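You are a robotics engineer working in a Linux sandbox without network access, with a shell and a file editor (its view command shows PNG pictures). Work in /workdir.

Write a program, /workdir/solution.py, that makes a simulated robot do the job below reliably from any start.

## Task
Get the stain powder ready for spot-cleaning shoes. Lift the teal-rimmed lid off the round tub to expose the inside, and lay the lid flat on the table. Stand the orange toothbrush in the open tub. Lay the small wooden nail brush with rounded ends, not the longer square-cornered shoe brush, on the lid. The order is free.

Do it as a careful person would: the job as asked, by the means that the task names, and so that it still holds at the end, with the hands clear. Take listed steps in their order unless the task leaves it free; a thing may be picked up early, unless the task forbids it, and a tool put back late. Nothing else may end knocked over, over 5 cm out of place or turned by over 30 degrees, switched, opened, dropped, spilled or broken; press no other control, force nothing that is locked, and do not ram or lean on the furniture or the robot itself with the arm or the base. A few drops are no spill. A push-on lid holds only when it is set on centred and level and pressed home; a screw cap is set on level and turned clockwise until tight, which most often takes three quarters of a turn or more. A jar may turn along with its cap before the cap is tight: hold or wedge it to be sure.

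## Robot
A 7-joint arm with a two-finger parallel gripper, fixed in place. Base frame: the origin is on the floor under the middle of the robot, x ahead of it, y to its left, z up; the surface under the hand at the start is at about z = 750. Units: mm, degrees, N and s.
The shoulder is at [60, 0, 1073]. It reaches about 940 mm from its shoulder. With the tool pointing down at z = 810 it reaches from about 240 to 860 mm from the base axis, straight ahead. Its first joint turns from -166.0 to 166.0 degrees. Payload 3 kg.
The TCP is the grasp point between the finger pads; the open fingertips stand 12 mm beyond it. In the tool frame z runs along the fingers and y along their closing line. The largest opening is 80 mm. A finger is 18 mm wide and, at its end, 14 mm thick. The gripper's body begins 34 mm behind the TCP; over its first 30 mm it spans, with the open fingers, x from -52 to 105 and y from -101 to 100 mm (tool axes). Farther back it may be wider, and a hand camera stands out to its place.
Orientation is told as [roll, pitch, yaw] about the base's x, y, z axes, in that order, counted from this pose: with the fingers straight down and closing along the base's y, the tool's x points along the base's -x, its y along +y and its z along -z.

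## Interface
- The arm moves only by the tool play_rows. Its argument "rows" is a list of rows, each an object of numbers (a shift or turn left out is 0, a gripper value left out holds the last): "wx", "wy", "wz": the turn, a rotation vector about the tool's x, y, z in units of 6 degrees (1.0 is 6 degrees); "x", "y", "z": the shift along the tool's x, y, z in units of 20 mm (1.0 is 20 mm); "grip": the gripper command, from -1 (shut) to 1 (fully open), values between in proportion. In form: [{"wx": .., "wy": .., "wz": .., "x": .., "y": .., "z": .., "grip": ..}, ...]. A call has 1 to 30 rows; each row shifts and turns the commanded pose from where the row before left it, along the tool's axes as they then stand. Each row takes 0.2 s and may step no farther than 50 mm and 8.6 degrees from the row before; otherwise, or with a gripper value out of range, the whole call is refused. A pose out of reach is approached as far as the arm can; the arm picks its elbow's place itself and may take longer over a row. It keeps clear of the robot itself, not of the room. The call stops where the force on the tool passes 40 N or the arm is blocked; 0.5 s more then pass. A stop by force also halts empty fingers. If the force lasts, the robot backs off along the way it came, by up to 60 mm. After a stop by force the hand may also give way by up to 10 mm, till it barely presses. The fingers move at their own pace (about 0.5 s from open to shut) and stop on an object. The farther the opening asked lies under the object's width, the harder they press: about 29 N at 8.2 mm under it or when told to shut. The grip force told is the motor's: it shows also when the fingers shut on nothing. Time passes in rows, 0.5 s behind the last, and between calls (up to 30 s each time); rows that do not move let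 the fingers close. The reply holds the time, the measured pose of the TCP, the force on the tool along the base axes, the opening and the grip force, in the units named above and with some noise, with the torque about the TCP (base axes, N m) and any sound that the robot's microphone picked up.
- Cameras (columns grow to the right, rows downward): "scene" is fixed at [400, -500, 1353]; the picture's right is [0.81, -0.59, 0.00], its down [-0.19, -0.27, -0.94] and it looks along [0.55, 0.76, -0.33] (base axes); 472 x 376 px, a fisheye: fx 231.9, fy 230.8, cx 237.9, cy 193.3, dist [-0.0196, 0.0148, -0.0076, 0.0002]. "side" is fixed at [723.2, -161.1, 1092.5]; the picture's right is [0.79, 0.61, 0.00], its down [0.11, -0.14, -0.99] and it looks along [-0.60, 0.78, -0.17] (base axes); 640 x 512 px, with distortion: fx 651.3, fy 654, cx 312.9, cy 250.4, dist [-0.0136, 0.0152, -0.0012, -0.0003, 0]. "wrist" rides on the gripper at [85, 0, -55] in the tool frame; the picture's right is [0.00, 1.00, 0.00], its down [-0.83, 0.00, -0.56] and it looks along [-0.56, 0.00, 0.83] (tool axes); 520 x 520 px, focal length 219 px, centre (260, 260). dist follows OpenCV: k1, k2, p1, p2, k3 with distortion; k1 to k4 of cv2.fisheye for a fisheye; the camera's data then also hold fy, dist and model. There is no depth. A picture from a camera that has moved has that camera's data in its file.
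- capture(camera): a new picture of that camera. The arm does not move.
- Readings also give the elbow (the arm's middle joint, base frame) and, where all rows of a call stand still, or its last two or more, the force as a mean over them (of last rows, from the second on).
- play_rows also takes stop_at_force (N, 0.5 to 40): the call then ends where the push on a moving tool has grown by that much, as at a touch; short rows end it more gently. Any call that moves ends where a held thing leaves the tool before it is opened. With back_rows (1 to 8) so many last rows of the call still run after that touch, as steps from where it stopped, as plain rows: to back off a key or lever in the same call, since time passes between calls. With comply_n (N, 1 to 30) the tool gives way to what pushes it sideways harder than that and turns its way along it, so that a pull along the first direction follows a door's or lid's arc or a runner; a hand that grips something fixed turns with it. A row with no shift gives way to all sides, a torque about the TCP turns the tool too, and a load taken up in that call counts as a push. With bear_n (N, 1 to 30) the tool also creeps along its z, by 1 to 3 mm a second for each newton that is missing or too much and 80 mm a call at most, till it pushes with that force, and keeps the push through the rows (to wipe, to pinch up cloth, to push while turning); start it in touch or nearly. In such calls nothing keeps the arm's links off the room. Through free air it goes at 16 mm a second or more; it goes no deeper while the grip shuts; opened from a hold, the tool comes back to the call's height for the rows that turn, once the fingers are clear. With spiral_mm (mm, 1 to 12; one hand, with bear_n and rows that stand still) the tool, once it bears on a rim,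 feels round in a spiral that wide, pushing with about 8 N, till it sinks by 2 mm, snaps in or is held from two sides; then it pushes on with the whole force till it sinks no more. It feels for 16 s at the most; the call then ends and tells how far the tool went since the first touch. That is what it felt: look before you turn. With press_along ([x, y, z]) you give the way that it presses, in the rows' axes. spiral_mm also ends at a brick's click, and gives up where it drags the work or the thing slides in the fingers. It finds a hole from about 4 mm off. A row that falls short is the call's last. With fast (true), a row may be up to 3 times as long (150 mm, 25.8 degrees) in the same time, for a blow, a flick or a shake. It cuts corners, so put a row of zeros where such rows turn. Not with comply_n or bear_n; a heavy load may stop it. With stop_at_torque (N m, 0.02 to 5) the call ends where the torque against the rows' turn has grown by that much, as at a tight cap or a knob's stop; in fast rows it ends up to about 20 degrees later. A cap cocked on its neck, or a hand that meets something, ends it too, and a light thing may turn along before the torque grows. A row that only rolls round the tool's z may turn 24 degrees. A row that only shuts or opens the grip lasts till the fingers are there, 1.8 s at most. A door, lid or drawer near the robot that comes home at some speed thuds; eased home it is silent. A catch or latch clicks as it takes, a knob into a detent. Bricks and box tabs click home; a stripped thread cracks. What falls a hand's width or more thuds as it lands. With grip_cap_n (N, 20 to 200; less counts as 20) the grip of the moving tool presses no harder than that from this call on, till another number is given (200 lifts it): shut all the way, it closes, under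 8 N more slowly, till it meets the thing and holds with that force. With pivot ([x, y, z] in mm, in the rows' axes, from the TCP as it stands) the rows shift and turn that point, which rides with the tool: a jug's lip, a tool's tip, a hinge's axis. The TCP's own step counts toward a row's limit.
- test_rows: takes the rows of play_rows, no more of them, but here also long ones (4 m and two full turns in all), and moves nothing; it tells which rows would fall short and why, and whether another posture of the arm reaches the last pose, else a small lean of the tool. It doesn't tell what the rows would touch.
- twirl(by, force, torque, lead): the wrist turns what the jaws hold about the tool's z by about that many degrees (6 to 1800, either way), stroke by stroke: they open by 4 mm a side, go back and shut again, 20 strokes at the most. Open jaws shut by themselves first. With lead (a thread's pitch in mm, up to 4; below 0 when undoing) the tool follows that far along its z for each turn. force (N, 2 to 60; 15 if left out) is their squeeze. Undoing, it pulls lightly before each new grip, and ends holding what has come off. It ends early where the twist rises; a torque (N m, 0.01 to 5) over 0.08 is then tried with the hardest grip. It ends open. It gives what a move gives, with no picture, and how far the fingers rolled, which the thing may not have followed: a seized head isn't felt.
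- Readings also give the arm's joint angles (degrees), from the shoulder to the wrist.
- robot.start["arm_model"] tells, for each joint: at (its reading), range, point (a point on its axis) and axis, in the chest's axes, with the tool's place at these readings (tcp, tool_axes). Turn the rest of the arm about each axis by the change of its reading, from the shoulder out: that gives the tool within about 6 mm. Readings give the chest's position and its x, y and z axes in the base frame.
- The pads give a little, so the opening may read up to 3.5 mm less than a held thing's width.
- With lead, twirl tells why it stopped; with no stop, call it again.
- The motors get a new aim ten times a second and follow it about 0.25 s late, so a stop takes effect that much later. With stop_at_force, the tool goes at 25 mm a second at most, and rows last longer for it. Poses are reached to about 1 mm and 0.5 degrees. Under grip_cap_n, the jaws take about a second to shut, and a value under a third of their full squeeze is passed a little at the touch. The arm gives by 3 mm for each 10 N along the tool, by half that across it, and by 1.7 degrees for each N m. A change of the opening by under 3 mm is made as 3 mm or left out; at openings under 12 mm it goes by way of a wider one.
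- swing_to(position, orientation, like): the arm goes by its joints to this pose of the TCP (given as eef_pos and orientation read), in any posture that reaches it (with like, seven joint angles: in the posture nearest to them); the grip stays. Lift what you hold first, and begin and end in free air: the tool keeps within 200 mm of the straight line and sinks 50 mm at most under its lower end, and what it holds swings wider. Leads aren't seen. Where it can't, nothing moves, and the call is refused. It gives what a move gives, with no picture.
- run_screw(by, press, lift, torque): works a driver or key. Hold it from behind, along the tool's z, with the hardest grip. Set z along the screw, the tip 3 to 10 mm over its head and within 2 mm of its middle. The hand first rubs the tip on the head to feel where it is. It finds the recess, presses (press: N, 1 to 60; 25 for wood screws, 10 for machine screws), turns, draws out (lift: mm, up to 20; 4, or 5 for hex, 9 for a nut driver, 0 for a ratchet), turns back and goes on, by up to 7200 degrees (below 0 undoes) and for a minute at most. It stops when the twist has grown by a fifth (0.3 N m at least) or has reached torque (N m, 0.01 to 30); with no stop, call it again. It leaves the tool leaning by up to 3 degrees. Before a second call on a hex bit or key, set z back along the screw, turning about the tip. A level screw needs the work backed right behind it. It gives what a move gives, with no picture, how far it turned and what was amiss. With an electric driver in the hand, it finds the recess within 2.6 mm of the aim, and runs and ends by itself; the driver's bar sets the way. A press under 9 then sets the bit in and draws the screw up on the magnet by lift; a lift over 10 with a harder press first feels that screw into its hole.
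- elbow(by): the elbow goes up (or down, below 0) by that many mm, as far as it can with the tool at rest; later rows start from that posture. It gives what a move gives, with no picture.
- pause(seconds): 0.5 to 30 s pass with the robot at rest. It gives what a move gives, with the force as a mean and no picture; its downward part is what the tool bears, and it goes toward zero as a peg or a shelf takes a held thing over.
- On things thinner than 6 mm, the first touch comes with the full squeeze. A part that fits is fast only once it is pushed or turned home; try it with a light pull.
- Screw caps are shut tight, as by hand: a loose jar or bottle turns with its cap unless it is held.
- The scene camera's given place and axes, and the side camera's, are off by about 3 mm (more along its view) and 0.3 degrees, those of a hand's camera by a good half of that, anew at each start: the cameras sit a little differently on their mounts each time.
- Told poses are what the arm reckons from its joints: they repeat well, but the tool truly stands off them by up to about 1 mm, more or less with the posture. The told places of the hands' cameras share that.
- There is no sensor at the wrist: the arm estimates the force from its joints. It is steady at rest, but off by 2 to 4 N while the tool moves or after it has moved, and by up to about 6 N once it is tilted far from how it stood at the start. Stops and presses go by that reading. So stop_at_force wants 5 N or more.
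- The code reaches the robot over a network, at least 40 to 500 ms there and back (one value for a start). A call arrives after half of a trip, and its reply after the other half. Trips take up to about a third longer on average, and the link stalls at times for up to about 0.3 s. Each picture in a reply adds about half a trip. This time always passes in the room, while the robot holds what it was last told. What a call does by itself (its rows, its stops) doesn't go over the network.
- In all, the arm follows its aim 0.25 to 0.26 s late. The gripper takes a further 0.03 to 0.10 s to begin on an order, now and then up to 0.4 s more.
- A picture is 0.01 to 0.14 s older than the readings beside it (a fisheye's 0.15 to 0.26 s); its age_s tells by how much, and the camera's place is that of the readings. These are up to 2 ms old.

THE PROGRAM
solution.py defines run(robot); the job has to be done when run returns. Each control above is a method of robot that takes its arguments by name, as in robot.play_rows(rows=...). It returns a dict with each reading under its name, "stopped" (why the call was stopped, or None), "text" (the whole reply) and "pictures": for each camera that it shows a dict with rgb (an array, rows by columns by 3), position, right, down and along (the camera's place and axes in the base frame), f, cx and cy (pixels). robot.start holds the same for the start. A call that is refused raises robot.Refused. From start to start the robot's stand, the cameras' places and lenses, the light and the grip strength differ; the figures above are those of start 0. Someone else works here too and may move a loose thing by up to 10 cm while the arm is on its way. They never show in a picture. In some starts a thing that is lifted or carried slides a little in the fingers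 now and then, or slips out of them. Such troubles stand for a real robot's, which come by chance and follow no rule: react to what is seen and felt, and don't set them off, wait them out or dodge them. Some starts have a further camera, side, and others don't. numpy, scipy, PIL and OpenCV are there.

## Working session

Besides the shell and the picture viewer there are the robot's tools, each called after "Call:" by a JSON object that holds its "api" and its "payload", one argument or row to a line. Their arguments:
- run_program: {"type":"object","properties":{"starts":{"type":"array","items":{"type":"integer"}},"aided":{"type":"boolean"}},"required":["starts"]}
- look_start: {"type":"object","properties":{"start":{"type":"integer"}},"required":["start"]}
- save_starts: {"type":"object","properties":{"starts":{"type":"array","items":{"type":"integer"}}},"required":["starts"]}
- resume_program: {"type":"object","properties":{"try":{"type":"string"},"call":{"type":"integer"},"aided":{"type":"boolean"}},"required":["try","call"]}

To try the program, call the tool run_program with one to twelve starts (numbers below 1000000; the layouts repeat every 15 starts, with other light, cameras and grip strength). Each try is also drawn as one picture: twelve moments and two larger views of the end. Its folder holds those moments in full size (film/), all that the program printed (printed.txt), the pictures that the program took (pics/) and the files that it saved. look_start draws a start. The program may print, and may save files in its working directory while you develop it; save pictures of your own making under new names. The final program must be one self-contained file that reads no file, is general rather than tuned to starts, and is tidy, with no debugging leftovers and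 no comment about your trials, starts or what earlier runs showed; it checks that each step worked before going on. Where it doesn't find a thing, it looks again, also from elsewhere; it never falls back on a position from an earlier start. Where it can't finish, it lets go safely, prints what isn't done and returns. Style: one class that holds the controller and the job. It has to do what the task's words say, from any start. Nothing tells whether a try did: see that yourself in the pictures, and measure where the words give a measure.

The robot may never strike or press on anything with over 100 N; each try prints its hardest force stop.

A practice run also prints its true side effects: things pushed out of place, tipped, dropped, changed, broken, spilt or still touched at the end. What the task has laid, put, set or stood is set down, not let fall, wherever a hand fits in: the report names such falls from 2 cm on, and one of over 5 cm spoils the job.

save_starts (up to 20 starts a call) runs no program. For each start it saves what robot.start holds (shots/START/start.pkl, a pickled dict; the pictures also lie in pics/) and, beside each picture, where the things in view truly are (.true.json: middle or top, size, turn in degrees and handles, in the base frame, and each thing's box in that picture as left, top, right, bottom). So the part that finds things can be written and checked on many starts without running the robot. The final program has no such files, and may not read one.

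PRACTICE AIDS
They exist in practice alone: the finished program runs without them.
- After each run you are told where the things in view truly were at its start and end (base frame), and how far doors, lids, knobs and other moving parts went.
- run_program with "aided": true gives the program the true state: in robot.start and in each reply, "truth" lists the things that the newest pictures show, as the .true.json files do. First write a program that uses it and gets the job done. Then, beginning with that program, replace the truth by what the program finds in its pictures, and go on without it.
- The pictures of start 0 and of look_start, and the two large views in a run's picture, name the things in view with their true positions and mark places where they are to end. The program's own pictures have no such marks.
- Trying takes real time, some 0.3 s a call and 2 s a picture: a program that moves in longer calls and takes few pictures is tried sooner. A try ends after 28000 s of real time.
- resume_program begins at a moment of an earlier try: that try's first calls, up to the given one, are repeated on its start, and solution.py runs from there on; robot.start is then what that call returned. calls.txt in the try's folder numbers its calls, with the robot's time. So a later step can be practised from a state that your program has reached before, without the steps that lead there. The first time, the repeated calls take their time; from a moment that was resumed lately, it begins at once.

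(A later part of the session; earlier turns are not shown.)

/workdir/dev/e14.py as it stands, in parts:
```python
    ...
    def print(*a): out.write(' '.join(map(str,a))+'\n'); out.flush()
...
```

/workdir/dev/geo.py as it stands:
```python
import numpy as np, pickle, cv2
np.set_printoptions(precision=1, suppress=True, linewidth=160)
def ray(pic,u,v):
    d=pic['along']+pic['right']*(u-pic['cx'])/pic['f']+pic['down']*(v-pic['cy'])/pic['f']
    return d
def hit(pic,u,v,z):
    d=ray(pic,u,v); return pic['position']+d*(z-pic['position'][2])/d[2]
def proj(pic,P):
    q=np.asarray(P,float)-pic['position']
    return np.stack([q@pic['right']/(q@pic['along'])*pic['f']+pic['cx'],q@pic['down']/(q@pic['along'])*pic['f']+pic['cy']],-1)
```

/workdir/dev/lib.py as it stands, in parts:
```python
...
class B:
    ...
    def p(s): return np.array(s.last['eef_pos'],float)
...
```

Call:
{"api": "run_program", "payload": {
  "starts": [1030,12,1034,1012,1013],
  "aided": true
}}

```text
start 1030: the program ran to its end; ended at 34 s after 21 calls; force stops 0; side effects: none; picture: runs/031_start1030/film.png
truly, at the start (base frame, mm): stain powder tub middle [130.0, 570.0, 813.0], turned 0.0 degrees; toothbrush middle [330.0, 450.0, 758.0], turned 0.0 degrees; nail brush middle [310.0, 580.0, 767.0], turned 0.0 degrees; lid middle [130.0, 570.0, 874.0], turned 0.0 degrees; front box flap middle [-235.0, 630.0, 954.0], turned to 0.1 degrees (shut -245.0, open 0.0)
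truly, at the end (base frame, mm): stain powder tub middle [130.0, 570.0, 813.0], turned 0.0 degrees; toothbrush middle [330.0, 450.0, 758.0], turned 0.0 degrees; nail brush middle [310.0, 580.0, 767.0], turned 0.0 degrees; lid middle [130.0, 570.0, 874.0], turned 0.0 degrees; right box flap middle [-46.0, 844.0, 955.0], turned to 0.1 degrees (shut -255.0, open 0.0); charging lead plug middle [-31.0, 745.0, 753.0], turned -105.0 degrees; front box flap middle [-235.0, 630.0, 954.0], turned to 0.1 degrees (shut -245.0, open 0.0); scrubber handle middle [421.0, 661.0, 803.0], turned to 14.9 degrees (shut 0.0, open 80.0); cardboard box middle [-237.0, 836.0, 894.0], turned 0.0 degrees; white scrubber middle [455.0, 728.0, 778.0], turned 63.0 degrees
truly, parts that move: front box flap turns from -245 (shut) to 0 (open) degrees: 0.1 at the start, 0.1 to 0.1 on the way, 0.1 at the end; scrubber handle turns from 0 (shut) to 80 (open) degrees: 14.9 at the start, 14.9 to 14.9 on the way, 14.9 at the end; right box flap turns from -255 (shut) to 0 (open) degrees: 0.1 at the start, 0.1 to 0.1 on the way, 0.1 at the end
grip 0 t 19.5 p [330.3, 520.2, 1110.0] o [-0.1, 34.0, -0.2] F [-1.1, 0.7, -0.4] w 0.0 ff 31.3 q [52.6, 17.7, 0.7, 89.7, 26.5, 94.1, 50.3] stop  []

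start 12: the program ran to its end; ended at 25 s after 21 calls; force stops 0; side effects: none; picture: runs/031_start12/film.png
truly, at the start (base frame, mm): stain powder tub middle [130.0, 570.0, 813.0], turned 0.0 degrees; toothbrush middle [330.0, 450.0, 758.0], turned 0.0 degrees; nail brush middle [310.0, 580.0, 767.0], turned 0.0 degrees; lid middle [130.0, 570.0, 874.0], turned 0.0 degrees; front box flap middle [-235.0, 630.0, 954.0], turned to 0.1 degrees (shut -245.0, open 0.0)
truly, at the end (base frame, mm): stain powder tub middle [130.0, 570.0, 813.0], turned 0.0 degrees; toothbrush middle [330.0, 450.0, 758.0], turned 0.0 degrees; nail brush middle [310.0, 580.0, 767.0], turned 0.0 degrees; lid middle [130.0, 570.0, 874.0], turned 0.0 degrees; right box flap middle [-46.0, 844.0, 955.0], turned to 0.1 degrees (shut -255.0, open 0.0); charging lead plug middle [-31.0, 745.0, 753.0], turned -105.0 degrees; front box flap middle [-235.0, 630.0, 954.0], turned to 0.1 degrees (shut -245.0, open 0.0); scrubber handle middle [421.0, 661.0, 803.0], turned to 14.9 degrees (shut 0.0, open 80.0); cardboard box middle [-237.0, 836.0, 894.0], turned 0.0 degrees; white scrubber middle [455.0, 728.0, 778.0], turned 63.0 degrees
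truly, parts that move: front box flap turns from -245 (shut) to 0 (open) degrees: 0.1 at the start, 0.1 to 0.1 on the way, 0.1 at the end; scrubber handle turns from 0 (shut) to 80 (open) degrees: 14.9 at the start, 14.9 to 14.9 on the way, 14.9 at the end; right box flap turns from -255 (shut) to 0 (open) degrees: 0.1 at the start, 0.1 to 0.1 on the way, 0.1 at the end
grip 0 t 14.7 p [330.6, 520.1, 1110.5] o [0.0, 33.7, -0.3] F [0.3, -1.2, -1.3] w 0.0 ff 29.2 q [52.9, 17.5, 0.4, 89.9, 26.5, 93.8, 50.3] stop  []

start 1034: the program ran to its end; ended at 16 s after 17 calls; force stops 0; side effects: none; picture: runs/031_start1034/film.png
truly, at the start (base frame, mm): stain powder tub middle [130.0, 570.0, 813.0], turned 0.0 degrees; toothbrush middle [330.0, 450.0, 758.0], turned 0.0 degrees; nail brush middle [310.0, 580.0, 767.0], turned 0.0 degrees; lid middle [130.0, 570.0, 874.0], turned 0.0 degrees; front box flap middle [-235.0, 630.0, 954.0], turned to 0.1 degrees (shut -245.0, open 0.0); tan sandal middle [-123.0, 809.0, 971.0], turned 71.0 degrees; navy deck shoe middle [-345.0, 772.0, 879.0], turned -85.0 degrees; red trainer middle [-238.0, 854.0, 943.0], turned 76.0 degrees; right box flap middle [-46.0, 844.0, 955.0], turned to 0.1 degrees (shut -255.0, open 0.0); cardboard box middle [-237.0, 836.0, 894.0], turned 0.0 degrees; black trainer middle [-278.0, 877.0, 1009.0], turned 78.0 degrees
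truly, at the end (base frame, mm): stain powder tub middle [130.0, 570.0, 813.0], turned 0.0 degrees; toothbrush middle [330.0, 450.0, 758.0], turned 0.0 degrees; nail brush middle [310.0, 580.0, 767.0], turned 0.0 degrees; lid middle [130.0, 570.0, 874.0], turned 0.0 degrees; right box flap middle [-46.0, 844.0, 955.0], turned to 0.1 degrees (shut -255.0, open 0.0); charging lead plug middle [-31.0, 745.0, 753.0], turned -105.0 degrees; tan sandal middle [-123.0, 809.0, 971.0], turned 71.0 degrees; front box flap middle [-235.0, 630.0, 954.0], turned to 0.1 degrees (shut -245.0, open 0.0); scrubber handle middle [421.0, 661.0, 803.0], turned to 14.9 degrees (shut 0.0, open 80.0); red trainer middle [-238.0, 854.0, 943.0], turned 76.0 degrees; cardboard box middle [-237.0, 836.0, 894.0], turned 0.0 degrees; white scrubber middle [455.0, 728.0, 778.0], turned 63.0 degrees
truly, parts that move: front box flap turns from -245 (shut) to 0 (open) degrees: 0.1 at the start, 0.1 to 0.1 on the way, 0.1 at the end; right box flap turns from -255 (shut) to 0 (open) degrees: 0.1 at the start, 0.1 to 0.1 on the way, 0.1 at the end; scrubber handle turns from 0 (shut) to 80 (open) degrees: 14.9 at the start, 14.9 to 14.9 on the way, 14.9 at the end
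grip 0 t 5.9 p [329.9, 520.1, 1109.3] o [0.0, 34.0, 0.0] F [-0.8, -0.4, -1.9] w 0.0 ff 15.3 q [51.2, 17.7, 2.4, 89.8, 26.1, 93.8, 50.4] stop  []

start 1012: the program ran to its end; ended at 17 s after 17 calls; force stops 0; side effects: none; picture: runs/031_start1012/film.png
truly, at the start (base frame, mm): stain powder tub middle [180.0, 520.0, 813.0], turned 0.0 degrees; toothbrush middle [380.0, 400.0, 758.0], turned 0.0 degrees; nail brush middle [360.0, 530.0, 767.0], turned 0.0 degrees; lid middle [180.0, 520.0, 874.0], turned 0.0 degrees
truly, at the end (base frame, mm): stain powder tub middle [180.0, 520.0, 813.0], turned 0.0 degrees; toothbrush middle [380.0, 400.0, 758.0], turned 0.0 degrees; nail brush middle [360.0, 530.0, 767.0], turned 0.0 degrees; lid middle [180.0, 520.0, 874.0], turned 0.0 degrees; right box flap middle [4.0, 794.0, 955.0], turned to 0.1 degrees (shut -255.0, open 0.0); charging lead plug middle [19.0, 695.0, 753.0], turned -105.0 degrees; tan sandal middle [-73.0, 759.0, 971.0], turned 71.0 degrees; front box flap middle [-185.0, 580.0, 954.0], turned to 0.1 degrees (shut -245.0, open 0.0); scrubber handle middle [471.0, 611.0, 803.0], turned to 14.9 degrees (shut 0.0, open 80.0); red trainer middle [-188.0, 804.0, 943.0], turned 76.0 degrees; cardboard box middle [-187.0, 786.0, 894.0], turned 0.0 degrees; white scrubber middle [505.0, 678.0, 778.0], turned 63.0 degrees
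truly, parts that move: scrubber handle turns from 0 (shut) to 80 (open) degrees: 14.9 at the start, 14.9 to 14.9 on the way, 14.9 at the end; right box flap turns from -255 (shut) to 0 (open) degrees: 0.1 at the start, 0.1 to 0.1 on the way, 0.1 at the end; front box flap turns from -245 (shut) to 0 (open) degrees: 0.1 at the start, 0.1 to 0.1 on the way, 0.1 at the end
grip 0 t 6.6 p [330.3, 520.4, 1110.3] o [0.1, 34.1, 0.1] F [-1.9, 0.2, -1.8] w 0.0 ff 27.7 q [49.3, 17.7, 4.5, 89.7, 25.6, 93.8, 50.7] stop  []

start 1013: the program ran to its end; ended at 18 s after 17 calls; force stops 0; side effects: none; picture: runs/031_start1013/film.png
truly, at the start (base frame, mm): stain powder tub middle [130.0, 570.0, 813.0], turned 0.0 degrees; toothbrush middle [330.0, 450.0, 758.0], turned 0.0 degrees; nail brush middle [310.0, 580.0, 767.0], turned 0.0 degrees; lid middle [130.0, 570.0, 874.0], turned 0.0 degrees
truly, at the end (base frame, mm): stain powder tub middle [130.0, 570.0, 813.0], turned 0.0 degrees; toothbrush middle [330.0, 450.0, 758.0], turned 0.0 degrees; nail brush middle [310.0, 580.0, 767.0], turned 0.0 degrees; lid middle [130.0, 570.0, 874.0], turned 0.0 degrees; right box flap middle [-46.0, 844.0, 955.0], turned to 0.1 degrees (shut -255.0, open 0.0); charging lead plug middle [-31.0, 745.0, 753.0], turned -105.0 degrees; front box flap middle [-235.0, 630.0, 954.0], turned to 0.1 degrees (shut -245.0, open 0.0); scrubber handle middle [421.0, 661.0, 803.0], turned to 14.9 degrees (shut 0.0, open 80.0); cardboard box middle [-237.0, 836.0, 894.0], turned 0.0 degrees; white scrubber middle [455.0, 728.0, 778.0], turned 63.0 degrees
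truly, parts that move: scrubber handle turns from 0 (shut) to 80 (open) degrees: 14.9 at the start, 14.9 to 14.9 on the way, 14.9 at the end; right box flap turns from -255 (shut) to 0 (open) degrees: 0.1 at the start, 0.1 to 0.1 on the way, 0.1 at the end; front box flap turns from -245 (shut) to 0 (open) degrees: 0.1 at the start, 0.1 to 0.1 on the way, 0.1 at the end
grip 0 t 5.9 p [329.9, 519.7, 1109.6] o [-0.2, 34.2, -0.5] F [0.5, -1.2, -0.4] w 0.0 ff 19.5 q [50.5, 17.6, 3.1, 89.9, 26.1, 93.8, 50.8] stop  []
```

```bash
cd /workdir; for s in 1030 12 1034 1012; do cat runs/028_start$s/log.txt | cut -c1-200; done
```

```text
cat: runs/028_start1030/log.txt: No such file or directory
cat: runs/028_start12/log.txt: No such file or directory
cat: runs/028_start1034/log.txt: No such file or directory
cat: runs/028_start1012/log.txt: No such file or directory
```

```bash
cd /workdir; for s in 1030 1034; do cat runs/031_start$s/log.txt | cut -c1-200; done; cat > dev/st.py <<'EOF'
import pickle,sys,time,cv2
sys.path.insert(0,'/workdir/dev')
from geo import *
def rectify(p,f=219.,size=(520,460),c=(260,260)):
    # virtual camera looking straight down, columns along +y, rows along +x
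    K=np.array([[p['f'],0,p['cx']],[0,p['f'],p['cy']],[0,0,1]]); Rc=np.array([p['right'],p['down'],p['along']])
    V=np.array([[0,1,0],[1,0,0],[0,0,-1.]]); Kv=np.array([[f,0,c[0]],[0,f,c[1]],[0,0,1]])
    H=K@Rc@V.T@np.linalg.inv(Kv)
    return cv2.warpPerspective(p['rgb'],H,size,flags=cv2.INTER_CUBIC|cv2.WARP_INVERSE_MAP)
out=[]
for s in (1030,12,1012):
  row=[]
  for a,b in (('a0','a40'),('a0','a70'),('b0','b70')):
    A=pickle.load(open(f'runs/031_start{s}/my_{a}_wrist.pkl','rb'))[0]; B=pickle.load(open(f'runs/031_start{s}/my_{b}_wrist.pkl','rb'))[0]
    t=time.time()
    ia,ib=rectify(A),rectify(B); base=B['position']-A['position']
    sg=cv2.StereoSGBM_create(8,80,5,P1=8*3*25,P2=32*3*25,disp12MaxDiff=1,uniquenessRatio=10,speckleWindowSize=60,speckleRange=1,mode=cv2.STEREO_SGBM_MODE_HH)
    d=sg.compute(ia,ib)/16.; ok=d>=8
    z=A['position'][2]-219*base[1]/np.maximum(d,1)
    print(s,a,b,base,time.time()-t,np.median(z[120:200,215:250]),np.std(z[120:200,215:250]))
    im=cv2.applyColorMap(np.clip((z-720)/180*255,0,255).astype(np.uint8),cv2.COLORMAP_JET); im[~ok]=0
    if not row: row.append(ia[...,::-1])
    row.append(im)
  out.append(np.hstack(row))
cv2.imwrite('/tmp/m.png',cv2.resize(np.vstack(out),None,fx=.8,fy=.8,interpolation=cv2.INTER_AREA))
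EOF
python dev/st.py
```

```text
round 2.5 [-350.1, 329.7, 1200.0] [-0.1, -0.2, 19.8] [60.5, -23.3, 68.4, 106.1, 21.6, 83.6, 104.8] [-55.0, -46.9, 1374.9] None []
round 5.0 [-338.9, 20.0, 1199.5] [0.4, 0.2, 45.3] [102.9, -55.3, 48.1, 125.8, 38.2, 96.0, 95.1] [50.9, -236.1, 1298.2] None []
round 7.5 [-50.4, 9.4, 1201.0] [0.3, 0.2, 44.9] [121.5, -90.1, 13.0, 150.5, 15.0, 118.4, 84.0] [208.9, -279.1, 1153.0] None []
swing 11.8 [330.4, 449.8, 1109.7] [-0.1, 34.0, 0.3] [50.9, 7.8, -1.8, 103.0, 25.2, 93.0, 44.8] [140.0, 94.9, 1375.0] None []
s 14.2 [330.4, 490.0, 1110.1] [0.0, 34.0, -0.2] [51.9, 13.1, -0.4, 95.9, 26.2, 93.3, 48.0] [154.1, 119.0, 1361.9] None []
s 16.7 [330.7, 519.4, 1110.3] [0.0, 34.0, -0.2] [52.6, 17.5, 0.6, 89.8, 26.5, 94.1, 50.2] [165.1, 139.0, 1348.8] None []
s 20.6 [330.3, 520.3, 1110.0] [-0.1, 34.0, -0.3] [52.6, 17.7, 0.7, 89.7, 26.5, 94.1, 50.3] [165.1, 139.0, 1348.8] None []
s 22.7 [329.8, 449.4, 1110.0] [0.3, 34.0, -0.2] [49.8, 7.3, -0.7, 103.6, 25.4, 92.4, 45.1] [140.0, 93.0, 1375.9] None []
top 25.4 [169.8, 571.1, 987.9] [0.0, 34.0, -0.2] [61.0, 17.7, 9.8, 109.1, 31.3, 68.9, 55.4] [132.2, 159.1, 1349.1] None []
top 29.3 [130.8, 610.8, 988.0] [0.2, 34.1, 89.8] [72.2, 41.9, 18.6, 68.8, -12.4, 105.4, 0.7] [117.0, 264.1, 1255.9] None []
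top 33.2 [90.8, 571.1, 987.1] [0.1, 34.1, 179.8] [67.6, 14.4, 30.1, 116.4, -46.1, 65.3, -57.1] [78.0, 152.1, 1361.1] None []
swing 2.8 [329.7, 449.7, 1110.0] [0.1, 34.0, 0.1] [49.3, 7.5, -0.1, 103.3, 25.1, 92.7, 45.1] [140.1, 92.9, 1375.0] None []
s 3.7 [330.0, 490.3, 1109.9] [-0.1, 33.9, 0.1] [50.4, 13.2, 1.4, 95.8, 25.7, 93.3, 48.1] [156.2, 119.1, 1361.9] None []
s 4.6 [330.4, 519.6, 1109.6] [-0.1, 34.0, 0.0] [51.2, 17.6, 2.3, 89.8, 26.0, 94.0, 50.3] [167.2, 138.1, 1348.8] None []
s 6.6 [329.9, 520.1, 1109.4] [0.0, 34.0, 0.0] [51.2, 17.6, 2.4, 89.8, 26.1, 93.8, 50.4] [167.2, 138.1, 1348.8] None []
s 7.9 [330.4, 449.6, 1110.5] [0.1, 34.0, 0.0] [48.3, 7.5, 1.0, 103.2, 25.0, 92.6, 45.2] [141.1, 92.9, 1375.2] None []
top 9.8 [170.2, 569.2, 986.5] [-0.2, 34.0, 0.0] [59.6, 17.7, 11.3, 109.3, 30.6, 68.9, 55.5] [133.8, 158.1, 1348.9] None []
top 12.8 [132.2, 609.6, 986.1] [0.3, 34.3, 90.1] [71.2, 42.1, 19.9, 69.2, -13.2, 105.3, 0.8] [120.0, 264.1, 1255.9] None []
top 16.1 [91.4, 569.9, 986.0] [0.3, 33.9, -179.7] [68.0, 14.2, 29.4, 116.8, -45.9, 64.8, -57.6] [77.0, 152.0, 1362.0] None []
1030 a0 a40 [ 0.4 40.2  0.3] 0.10709977149963379 746.4398058252422 6.2072609599237705
1030 a0 a70 [ 1.1 69.6  0.5] 0.12587952613830566 750.6733333333332 3.5422800157583603
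1030 b0 b70 [ 0.7 71.   0. ] 0.12068939208984375 745.9155963302753 1.4955565269222137
12 a0 a40 [-0.5 40.3 -0.5] 0.12069487571716309 746.0058252427183 5.40165321476945
12 a0 a70 [-0.6 70.  -0.2] 0.12057089805603027 752.1176470588235 1.3639450438351441
12 b0 b70 [ 0.2 70.7  0.4] 0.12242746353149414 747.1088235294122 1.587378957586166
1012 a0 a40 [-0.2 40.7  0.3] 0.1209721565246582 755.6379310344829 4.204578635370844
1012 a0 a70 [-0.5 71.1 -0.4] 0.11934566497802734 746.4098901098904 2.2770196542506347
1012 b0 b70 [ 0.  70.7 -0.1] 0.10882759094238281 747.3088235294115 1.5365618712180615
```

View /tmp/m.png

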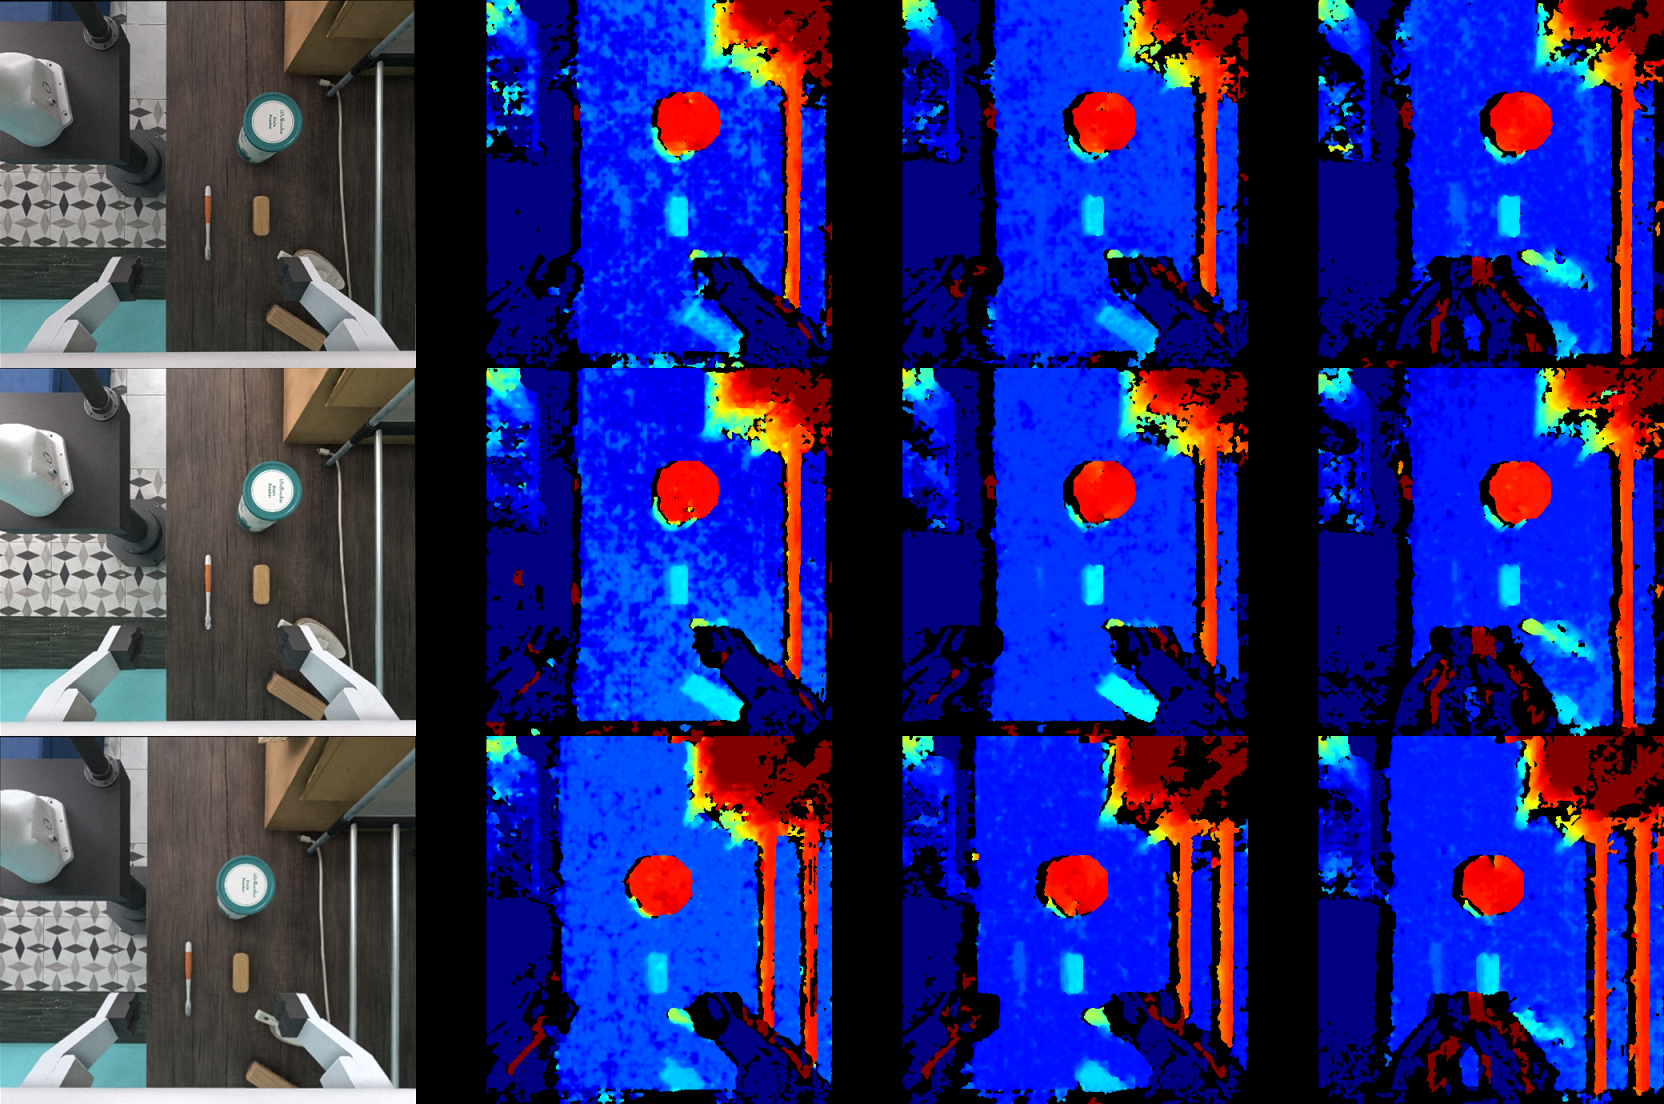

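```bash
cd /workdir; cat > dev/see.py <<'EOF'
from types import SimpleNamespace

import cv2
import numpy as np
from scipy import ndimage
from scipy.spatial.transform import Rotation

TABLE = 750.0
TUB_RADIUS, RIM = 52.0, TABLE + 125
LID_RADIUS, LID_HEIGHT = 56.0, 9.0
CAMERA = np.array([85.0, 0.0, -55.0])


def axes(angles):
    return Rotation.from_euler('xyz', angles, degrees=True).as_matrix() @ np.diag([-1.0, 1.0, -1.0])


def unit(heading):
    heading = np.radians(heading)
    return np.stack([np.cos(heading), np.sin(heading)], -1)


def heading_of(vector):
    return float(np.degrees(np.arctan2(vector[1], vector[0])))


def distance(a, b):
    return float(np.linalg.norm(np.subtract(a, b)))


def grid(centre, half, cell):
    steps = np.arange(-half, half + cell / 2, cell)
    return np.stack(np.meshgrid(steps, steps, indexing='ij'), -1) + centre


def at_height(xy, z):
    return np.concatenate([xy, np.full(np.shape(xy)[:-1] + (1,), z)], -1)


def project(view, points):
    local = (points - view.position) @ view.axes.T
    return local[..., :2] / np.maximum(local[..., 2:], 1.0) * view.f + view.centre


def onto_plane(view, pixels, z):
    rays = at_height((pixels - view.centre) / view.f, 1.0) @ view.axes
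    return view.position[:2] + rays[..., :2] * (z - view.position[2]) / np.minimum(rays[..., 2:], -0.05)


def sample(view, layer, xy, z):
    pixels = project(view, at_height(xy, z))
    return ndimage.map_coordinates(layer.astype(np.float32), [pixels[..., 1], pixels[..., 0]], order=1)


def read_picture(picture, gain, tcp, tool, opening):
    view = SimpleNamespace(position=np.array(picture['position']), f=picture['f'],
                           axes=np.array([picture['right'], picture['down'], picture['along']]),
                           centre=np.array([picture['cx'], picture['cy']]), rgb=picture['rgb'])
    rgb = cv2.GaussianBlur(picture['rgb'].astype(np.float32) * gain / 255, (0, 0), 0.7)
    hue, sat, view.value = cv2.split(cv2.cvtColor(rgb, cv2.COLOR_RGB2HSV))
    hand = np.zeros(hue.shape, np.uint8)
    hand[420:] = 1
    for side in (-1, 1):
        corners = [(x, side * (opening / 2 + y), z) for z, x1, y0, y1 in ((12, 9, 0, 13), (-10, 9, 0, 14), (-38, 16, -4, 38))
                   for x in (-x1, x1) for y in (y0, y1)]
        outline = cv2.convexHull(project(view, tcp + np.array(corners) @ tool.T).astype(np.int32))
        cv2.fillConvexPoly(hand, outline, 1)
    view.seen = cv2.dilate(hand, np.ones((17, 17), np.uint8)) == 0
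    view.tealness = (rgb[..., 1] + rgb[..., 2]) / 2 - rgb[..., 0]
    view.teal = (hue > 155) & (hue < 210) & (sat > 0.25) & (view.value > 0.1) & view.seen
    view.orange = (hue > 8) & (hue < 28) & (sat > 0.5) & (view.value > 0.2) & view.seen
    view.wood = (hue > 27) & (hue < 60) & (sat > 0.31) & (view.value > 0.15) & view.seen
    view.grey = (sat < 0.2) & view.seen
    return view


def blobs(view, mask, z):
    """Whole patches of a mask, as rectangles on the level z."""
    mask = cv2.morphologyEx(mask.astype(np.uint8), cv2.MORPH_OPEN, np.ones((3, 3), np.uint8))
    inner = cv2.erode(view.seen.astype(np.uint8), np.ones((5, 5), np.uint8), borderValue=0)
    for contour in cv2.findContours(mask, cv2.RETR_EXTERNAL, cv2.CHAIN_APPROX_NONE)[0]:
        pixels = contour[:, 0]
        if len(pixels) < 30 or not inner[pixels[:, 1], pixels[:, 0]].all():
            continue
        outline = onto_plane(view, pixels, z).astype(np.float32)
        m = cv2.moments(outline)
        if m['m00'] < 100:
            continue
        heading = np.degrees(np.arctan2(2 * m['mu11'], m['mu20'] - m['mu02'])) / 2
        frame = unit(np.array([heading, heading + 90]))
        low, high = (outline @ frame.T).min(0), (outline @ frame.T).max(0)
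        yield SimpleNamespace(at=(low + high) / 2 @ frame, heading=heading, length=high[0] - low[0],
                              width=high[1] - low[1], fill=m['m00'] / np.prod(high - low))


def find_nail_brush(view, base=TABLE):
    found = [b for b in blobs(view, view.wood, base + 28) if 80 < b.length < 115 and 14 < b.width < 50 and b.fill > 0.7]
    return min(found, key=lambda b: abs(b.length - 95) + abs(b.width - 36), default=None)


def find_toothbrush(view, base=TABLE):
    z = base + 6
    for grip in blobs(view, view.orange, z):
        if not (55 < grip.length < 95 and 5 < grip.width < 24):
            continue
        along, across = unit(grip.heading), unit(grip.heading + 90)

        def white(start, end):
            line = grip.at + np.linspace(start, end, 20)[:, None] * along
            strip = line[:, None] + np.arange(-5, 6)[:, None] * across
            beside = np.minimum(*(sample(view, view.value, line + s * across, z) for s in (-16, 16)))
            middle = sample(view, view.value * view.grey, strip, z).max(1)
            return np.mean(middle > 1.4 * beside + 0.02)

        ahead, behind = white(70, 115), white(-70, -115)
        if min(white(44, 58), white(-44, -58)) > 0.5 and abs(ahead - behind) > 0.3:
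            heading = grip.heading + (0 if ahead > behind else 180)
            return SimpleNamespace(at=grip.at + 32 * unit(heading), heading=heading, blob=grip)
    return None


def ring_mean(values, weights, inner, outer, cell):
    radius = np.linalg.norm(grid([0, 0], outer, cell), axis=-1)
    kernel = ((radius >= inner) & (radius <= outer)).astype(np.float32)
    total = cv2.filter2D(weights, -1, kernel, borderType=cv2.BORDER_CONSTANT)
    mean = cv2.filter2D(values * weights, -1, kernel, borderType=cv2.BORDER_CONSTANT) / np.maximum(total, 1)
    return np.where(total > 0.5 * kernel.sum(), mean, np.nan)


def fit_circle(view, layer, centre, radius, z):
    """Centre and radius of the circle near the given one where the layer falls off outward."""
    spokes = unit(np.arange(0, 360, 4.0))
    for reach in (10, 5):
        radii = np.arange(radius - reach, radius + reach, 0.25)
        xy = centre + radii[:, None] * spokes[:, None]
        slope = ndimage.gaussian_filter1d(sample(view, layer, xy, z), 3, order=1, axis=1, mode='nearest')
        good = sample(view, view.seen & ~view.wood & ~view.orange, xy, z).min(1) > 0.99
        points = (centre + radii[slope.argmin(1), None] * spokes)[good]
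        keep = np.ones(len(points), bool)
        for limit in (5, 3, 2, 1.5, 1.5):
            if keep.sum() < 30:
                return None
            fit = np.linalg.lstsq(at_height(2 * points[keep], 1.0), (points[keep] ** 2).sum(1), rcond=None)[0]
            centre, size = fit[:2], np.sqrt(fit[2] + fit[:2] @ fit[:2])
            keep = abs(np.linalg.norm(points - centre, axis=1) - size) < limit
    return SimpleNamespace(at=centre, radius=size, z=z, n=keep.sum())


def find_lid(view, z):
    xy = grid(view.position[:2], 400, 2)
    teal, seen = sample(view, view.teal, xy, z), sample(view, view.seen & ~view.wood, xy, z)
    score = np.nan_to_num(ring_mean(teal, seen, 44, 52, 2) - ring_mean(teal, seen, 60, 68, 2))
    best = np.unravel_index(score.argmax(), score.shape)
    lid = fit_circle(view, view.tealness, xy[best], LID_RADIUS, z) if score[best] > 0.65 else None
    if lid: lid.score = score[best]
    return lid if lid and abs(lid.radius - LID_RADIUS) < 5 else None


def find_open_tub(view, near):
    xy = grid(near, 200, 2)
    value, seen = sample(view, view.value, xy, RIM), sample(view, view.seen, xy, RIM)
    pale = sample(view, view.grey, xy, RIM) * (value > 1.3 * np.median(value[seen > 0]))
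    score = np.nan_to_num(ring_mean(pale, seen, 0, 50, 2) - ring_mean(pale, seen, 54, 62, 2))
    best = np.unravel_index(score.argmax(), score.shape)
    tub = fit_circle(view, view.value, xy[best], TUB_RADIUS, RIM) if score[best] > 0.5 else None
    if tub: tub.score = score[best]
    return tub if tub and abs(tub.radius - TUB_RADIUS) < 4 else None
EOF
cat > dev/t1.py <<'EOF'
import sys,glob,pickle,time; sys.path.insert(0,'/workdir/dev')
from see import *
np.set_printoptions(precision=1,suppress=True,linewidth=200)
def things(t): return {x['name']:x for x in (t if isinstance(t,list) else t['things'])}
def load(f):
    p,t,l=pickle.load(open(f,'rb'))
    first=pickle.load(open(sorted(glob.glob(f.rsplit('/',1)[0]+'/my_*.pkl'))[0],'rb'))[0]
    w=np.median(first['rgb'][470:515,120:400].reshape(-1,3),0)
    return read_picture(p,(w.mean()/w).astype(np.float32),np.array(l['eef_pos']),axes(l['orientation']),l['gripper_width']),things(t)
if __name__=='__main__':
    what=sys.argv[1]
    for f in sorted(sum((glob.glob(g) for g in sys.argv[2:]),[])):
        v,T=load(f); name='/'.join(f.split('/')[-2:])[:-10]
        if what=='lid':
            r=[find_lid(v,z) for z in (RIM+4,TABLE+9)]; t=T.get('lid')
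            print(name,t and t['centre'][2],*[x and '%s r%.1f n%d s%.2f'%(x.at-t['centre'][:2],x.radius,x.n,x.score) for x in r])
        if what=='tub':
            t=T.get('stain powder tub'); x=find_open_tub(v,np.array(t['centre'][:2])+20)
            print(name,T['lid']['centre'][2] if 'lid' in T else None,x and '%s r%.1f n%d s%.2f'%(x.at-t['centre'][:2],x.radius,x.n,x.score))
        if what=='nail':
            t=T.get('nail brush'); x=find_nail_brush(v)
            print(name,t and t['centre'][2],x and t and '%s h%.1f l%.0f w%.0f f%.2f'%(x.at-t['centre'][:2],x.heading-t['yaw'],x.length,x.width,x.fill))
        if what=='tooth':
            t=T.get('toothbrush'); x=find_toothbrush(v)
            print(name,t and t['centre'][2],x and t and '%s h%.1f l%.0f w%.0f'%(x.at-t['centre'][:2],x.heading-t['yaw'],x.blob.length,x.blob.width))
EOF
python dev/t1.py lid 'runs/031_*/my_top*.pkl' 'runs/024_*/my_01_lid*.pkl' 'runs/024_*/my_0[08]_survey*.pkl' 'runs/024_*/my_*nover*.pkl' | sed 's/_start/ /'
python - <<'EOF'
import sys; sys.path.insert(0,'/workdir/dev')
from t1 import *
ims=[]
for f in ['024_start11/my_10_nabove','024_start7/my_00_survey','024_start8/my_22_survey','031_start12/my_b0','024_start9/my_17_tdown','024_start10/my_00_survey']:
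    v,T=load('/workdir/runs/'+f+'_wrist.pkl'); im=v.rgb[...,::-1].copy()
    im[~v.seen]=im[~v.seen]*.6+np.array([0,0,100]); im[v.wood]=(0,255,255); im[v.orange]=(255,0,255); im[v.teal]=(0,255,0); ims.append(im)
cv2.imwrite('/tmp/m.png',np.vstack([np.hstack(ims[:3]),np.hstack(ims[3:])]))
EOF
```

```text
024 10/my_00_survey 874.0 [ 1.5 -1.6] r55.3 n90 s1.00 None
024 10/my_01_lid 874.0 [ 1.7 -1. ] r55.0 n90 s1.00 None
024 10/my_08_survey 755.0 None [ 2.2 -0.9] r55.2 n90 s1.00
024 10/my_13_nover 755.0 None [-0.7 -1.6] r55.1 n62 s0.98
024 11/my_00_survey 874.0 [1.  2.5] r54.5 n90 s0.99 None
024 11/my_01_lid 874.0 [-0.3  3.6] r53.3 n90 s1.00 None
024 11/my_08_survey 755.0 None [1.5 5.6] r54.6 n90 s1.00
024 11/my_19_nover 755.0 None [-1.9  3.5] r53.3 n63 s0.98
024 13/my_00_survey 874.0 [-0.9 -3.2] r54.9 n90 s1.00 None
024 13/my_01_lid 874.0 [-0.2 -1.6] r54.3 n90 s1.00 None
024 13/my_08_survey 755.0 None [-1.6 -2.9] r55.4 n90 s1.00
024 13/my_13_nover 755.0 None [-2.7 -1.5] r54.3 n63 s0.98
024 14/my_00_survey 874.0 [0.4 2.1] r54.9 n90 s1.00 None
024 14/my_01_lid 874.0 [-1.5  2.4] r54.5 n90 s1.00 None
024 14/my_08_survey 755.0 None [0.9 3. ] r55.0 n90 s1.00
024 14/my_14_nover 755.0 None [-3.3  2.4] r54.4 n62 s0.99
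024 15/my_00_survey 874.0 [ 1.8 -1.2] r54.1 n90 s1.00 None
024 15/my_01_lid 874.0 [1.1 1.3] r53.1 n90 s1.00 None
024 15/my_08_survey 755.0 None [4.6 0.1] r54.3 n90 s1.00
024 15/my_15_nover 755.0 None [-0.4  2. ] r53.0 n63 s0.98
024 7/my_00_survey 874.0 [ 1.9 -1.7] r54.9 n90 s1.00 None
024 7/my_01_lid 874.0 [ 1.8 -1.3] r54.8 n90 s1.00 None
024 7/my_08_survey 878.0 [ 1.8 -1.9] r55.1 n90 s1.00 None
024 8/my_00_survey 874.0 [-4.   0.8] r55.4 n90 s1.00 None
024 8/my_01_lid 874.0 [-3.1  1.7] r55.0 n90 s1.00 None
024 8/my_08_survey 755.0 None [-4.3  1.1] r55.6 n90 s1.00
024 8/my_13_nover 755.0 None [-5.2  1.7] r54.4 n61 s0.98
024 9/my_00_survey 874.0 [ 4.5 -1.8] r54.9 n90 s1.00 None
024 9/my_01_lid 874.0 [ 3.9 -0.4] r54.3 n90 s1.00 None
024 9/my_08_survey 755.0 None [ 4.  -0.9] r55.2 n90 s1.00
024 9/my_13_nover 755.0 None [2.2 0.3] r54.8 n63 s0.99
031 1012/my_top0 874.0 [-1.4 -0.3] r54.2 n71 s1.00 None
031 1012/my_top180 874.0 [-1.7  1.3] r54.2 n70 s1.00 None
031 1012/my_top90 874.0 [-0.9  0.7] r54.3 n70 s1.00 None
031 1013/my_top0 874.0 [-3.5 -0.4] r55.1 n73 s1.00 None
031 1013/my_top180 874.0 [ 0.6 -2.2] r55.1 n70 s0.99 None
031 1013/my_top90 874.0 [-2.4 -3.2] r55.2 n72 s1.00 None
031 1030/my_top0 874.0 [-0.   1.7] r54.1 n70 s1.00 None
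031 1030/my_top180 874.0 [0.9 0.8] r54.1 n71 s1.00 None
031 1030/my_top90 874.0 [-0.3  0.7] r54.2 n70 s1.00 None
031 1034/my_top0 874.0 [-2.8  1. ] r54.4 n72 s0.99 None
031 1034/my_top180 874.0 [2.6 0.8] r54.4 n72 s1.00 None
031 1034/my_top90 874.0 [-0.4 -1.7] r54.4 n71 s1.00 None
031 12/my_top0 874.0 [-1.2  0.3] r54.1 n71 s1.00 None
031 12/my_top180 874.0 [-1.5 -1.4] r54.3 n69 s1.00 None
031 12/my_top90 874.0 [-1.7 -0.2] r54.2 n70 s1.00 None
```

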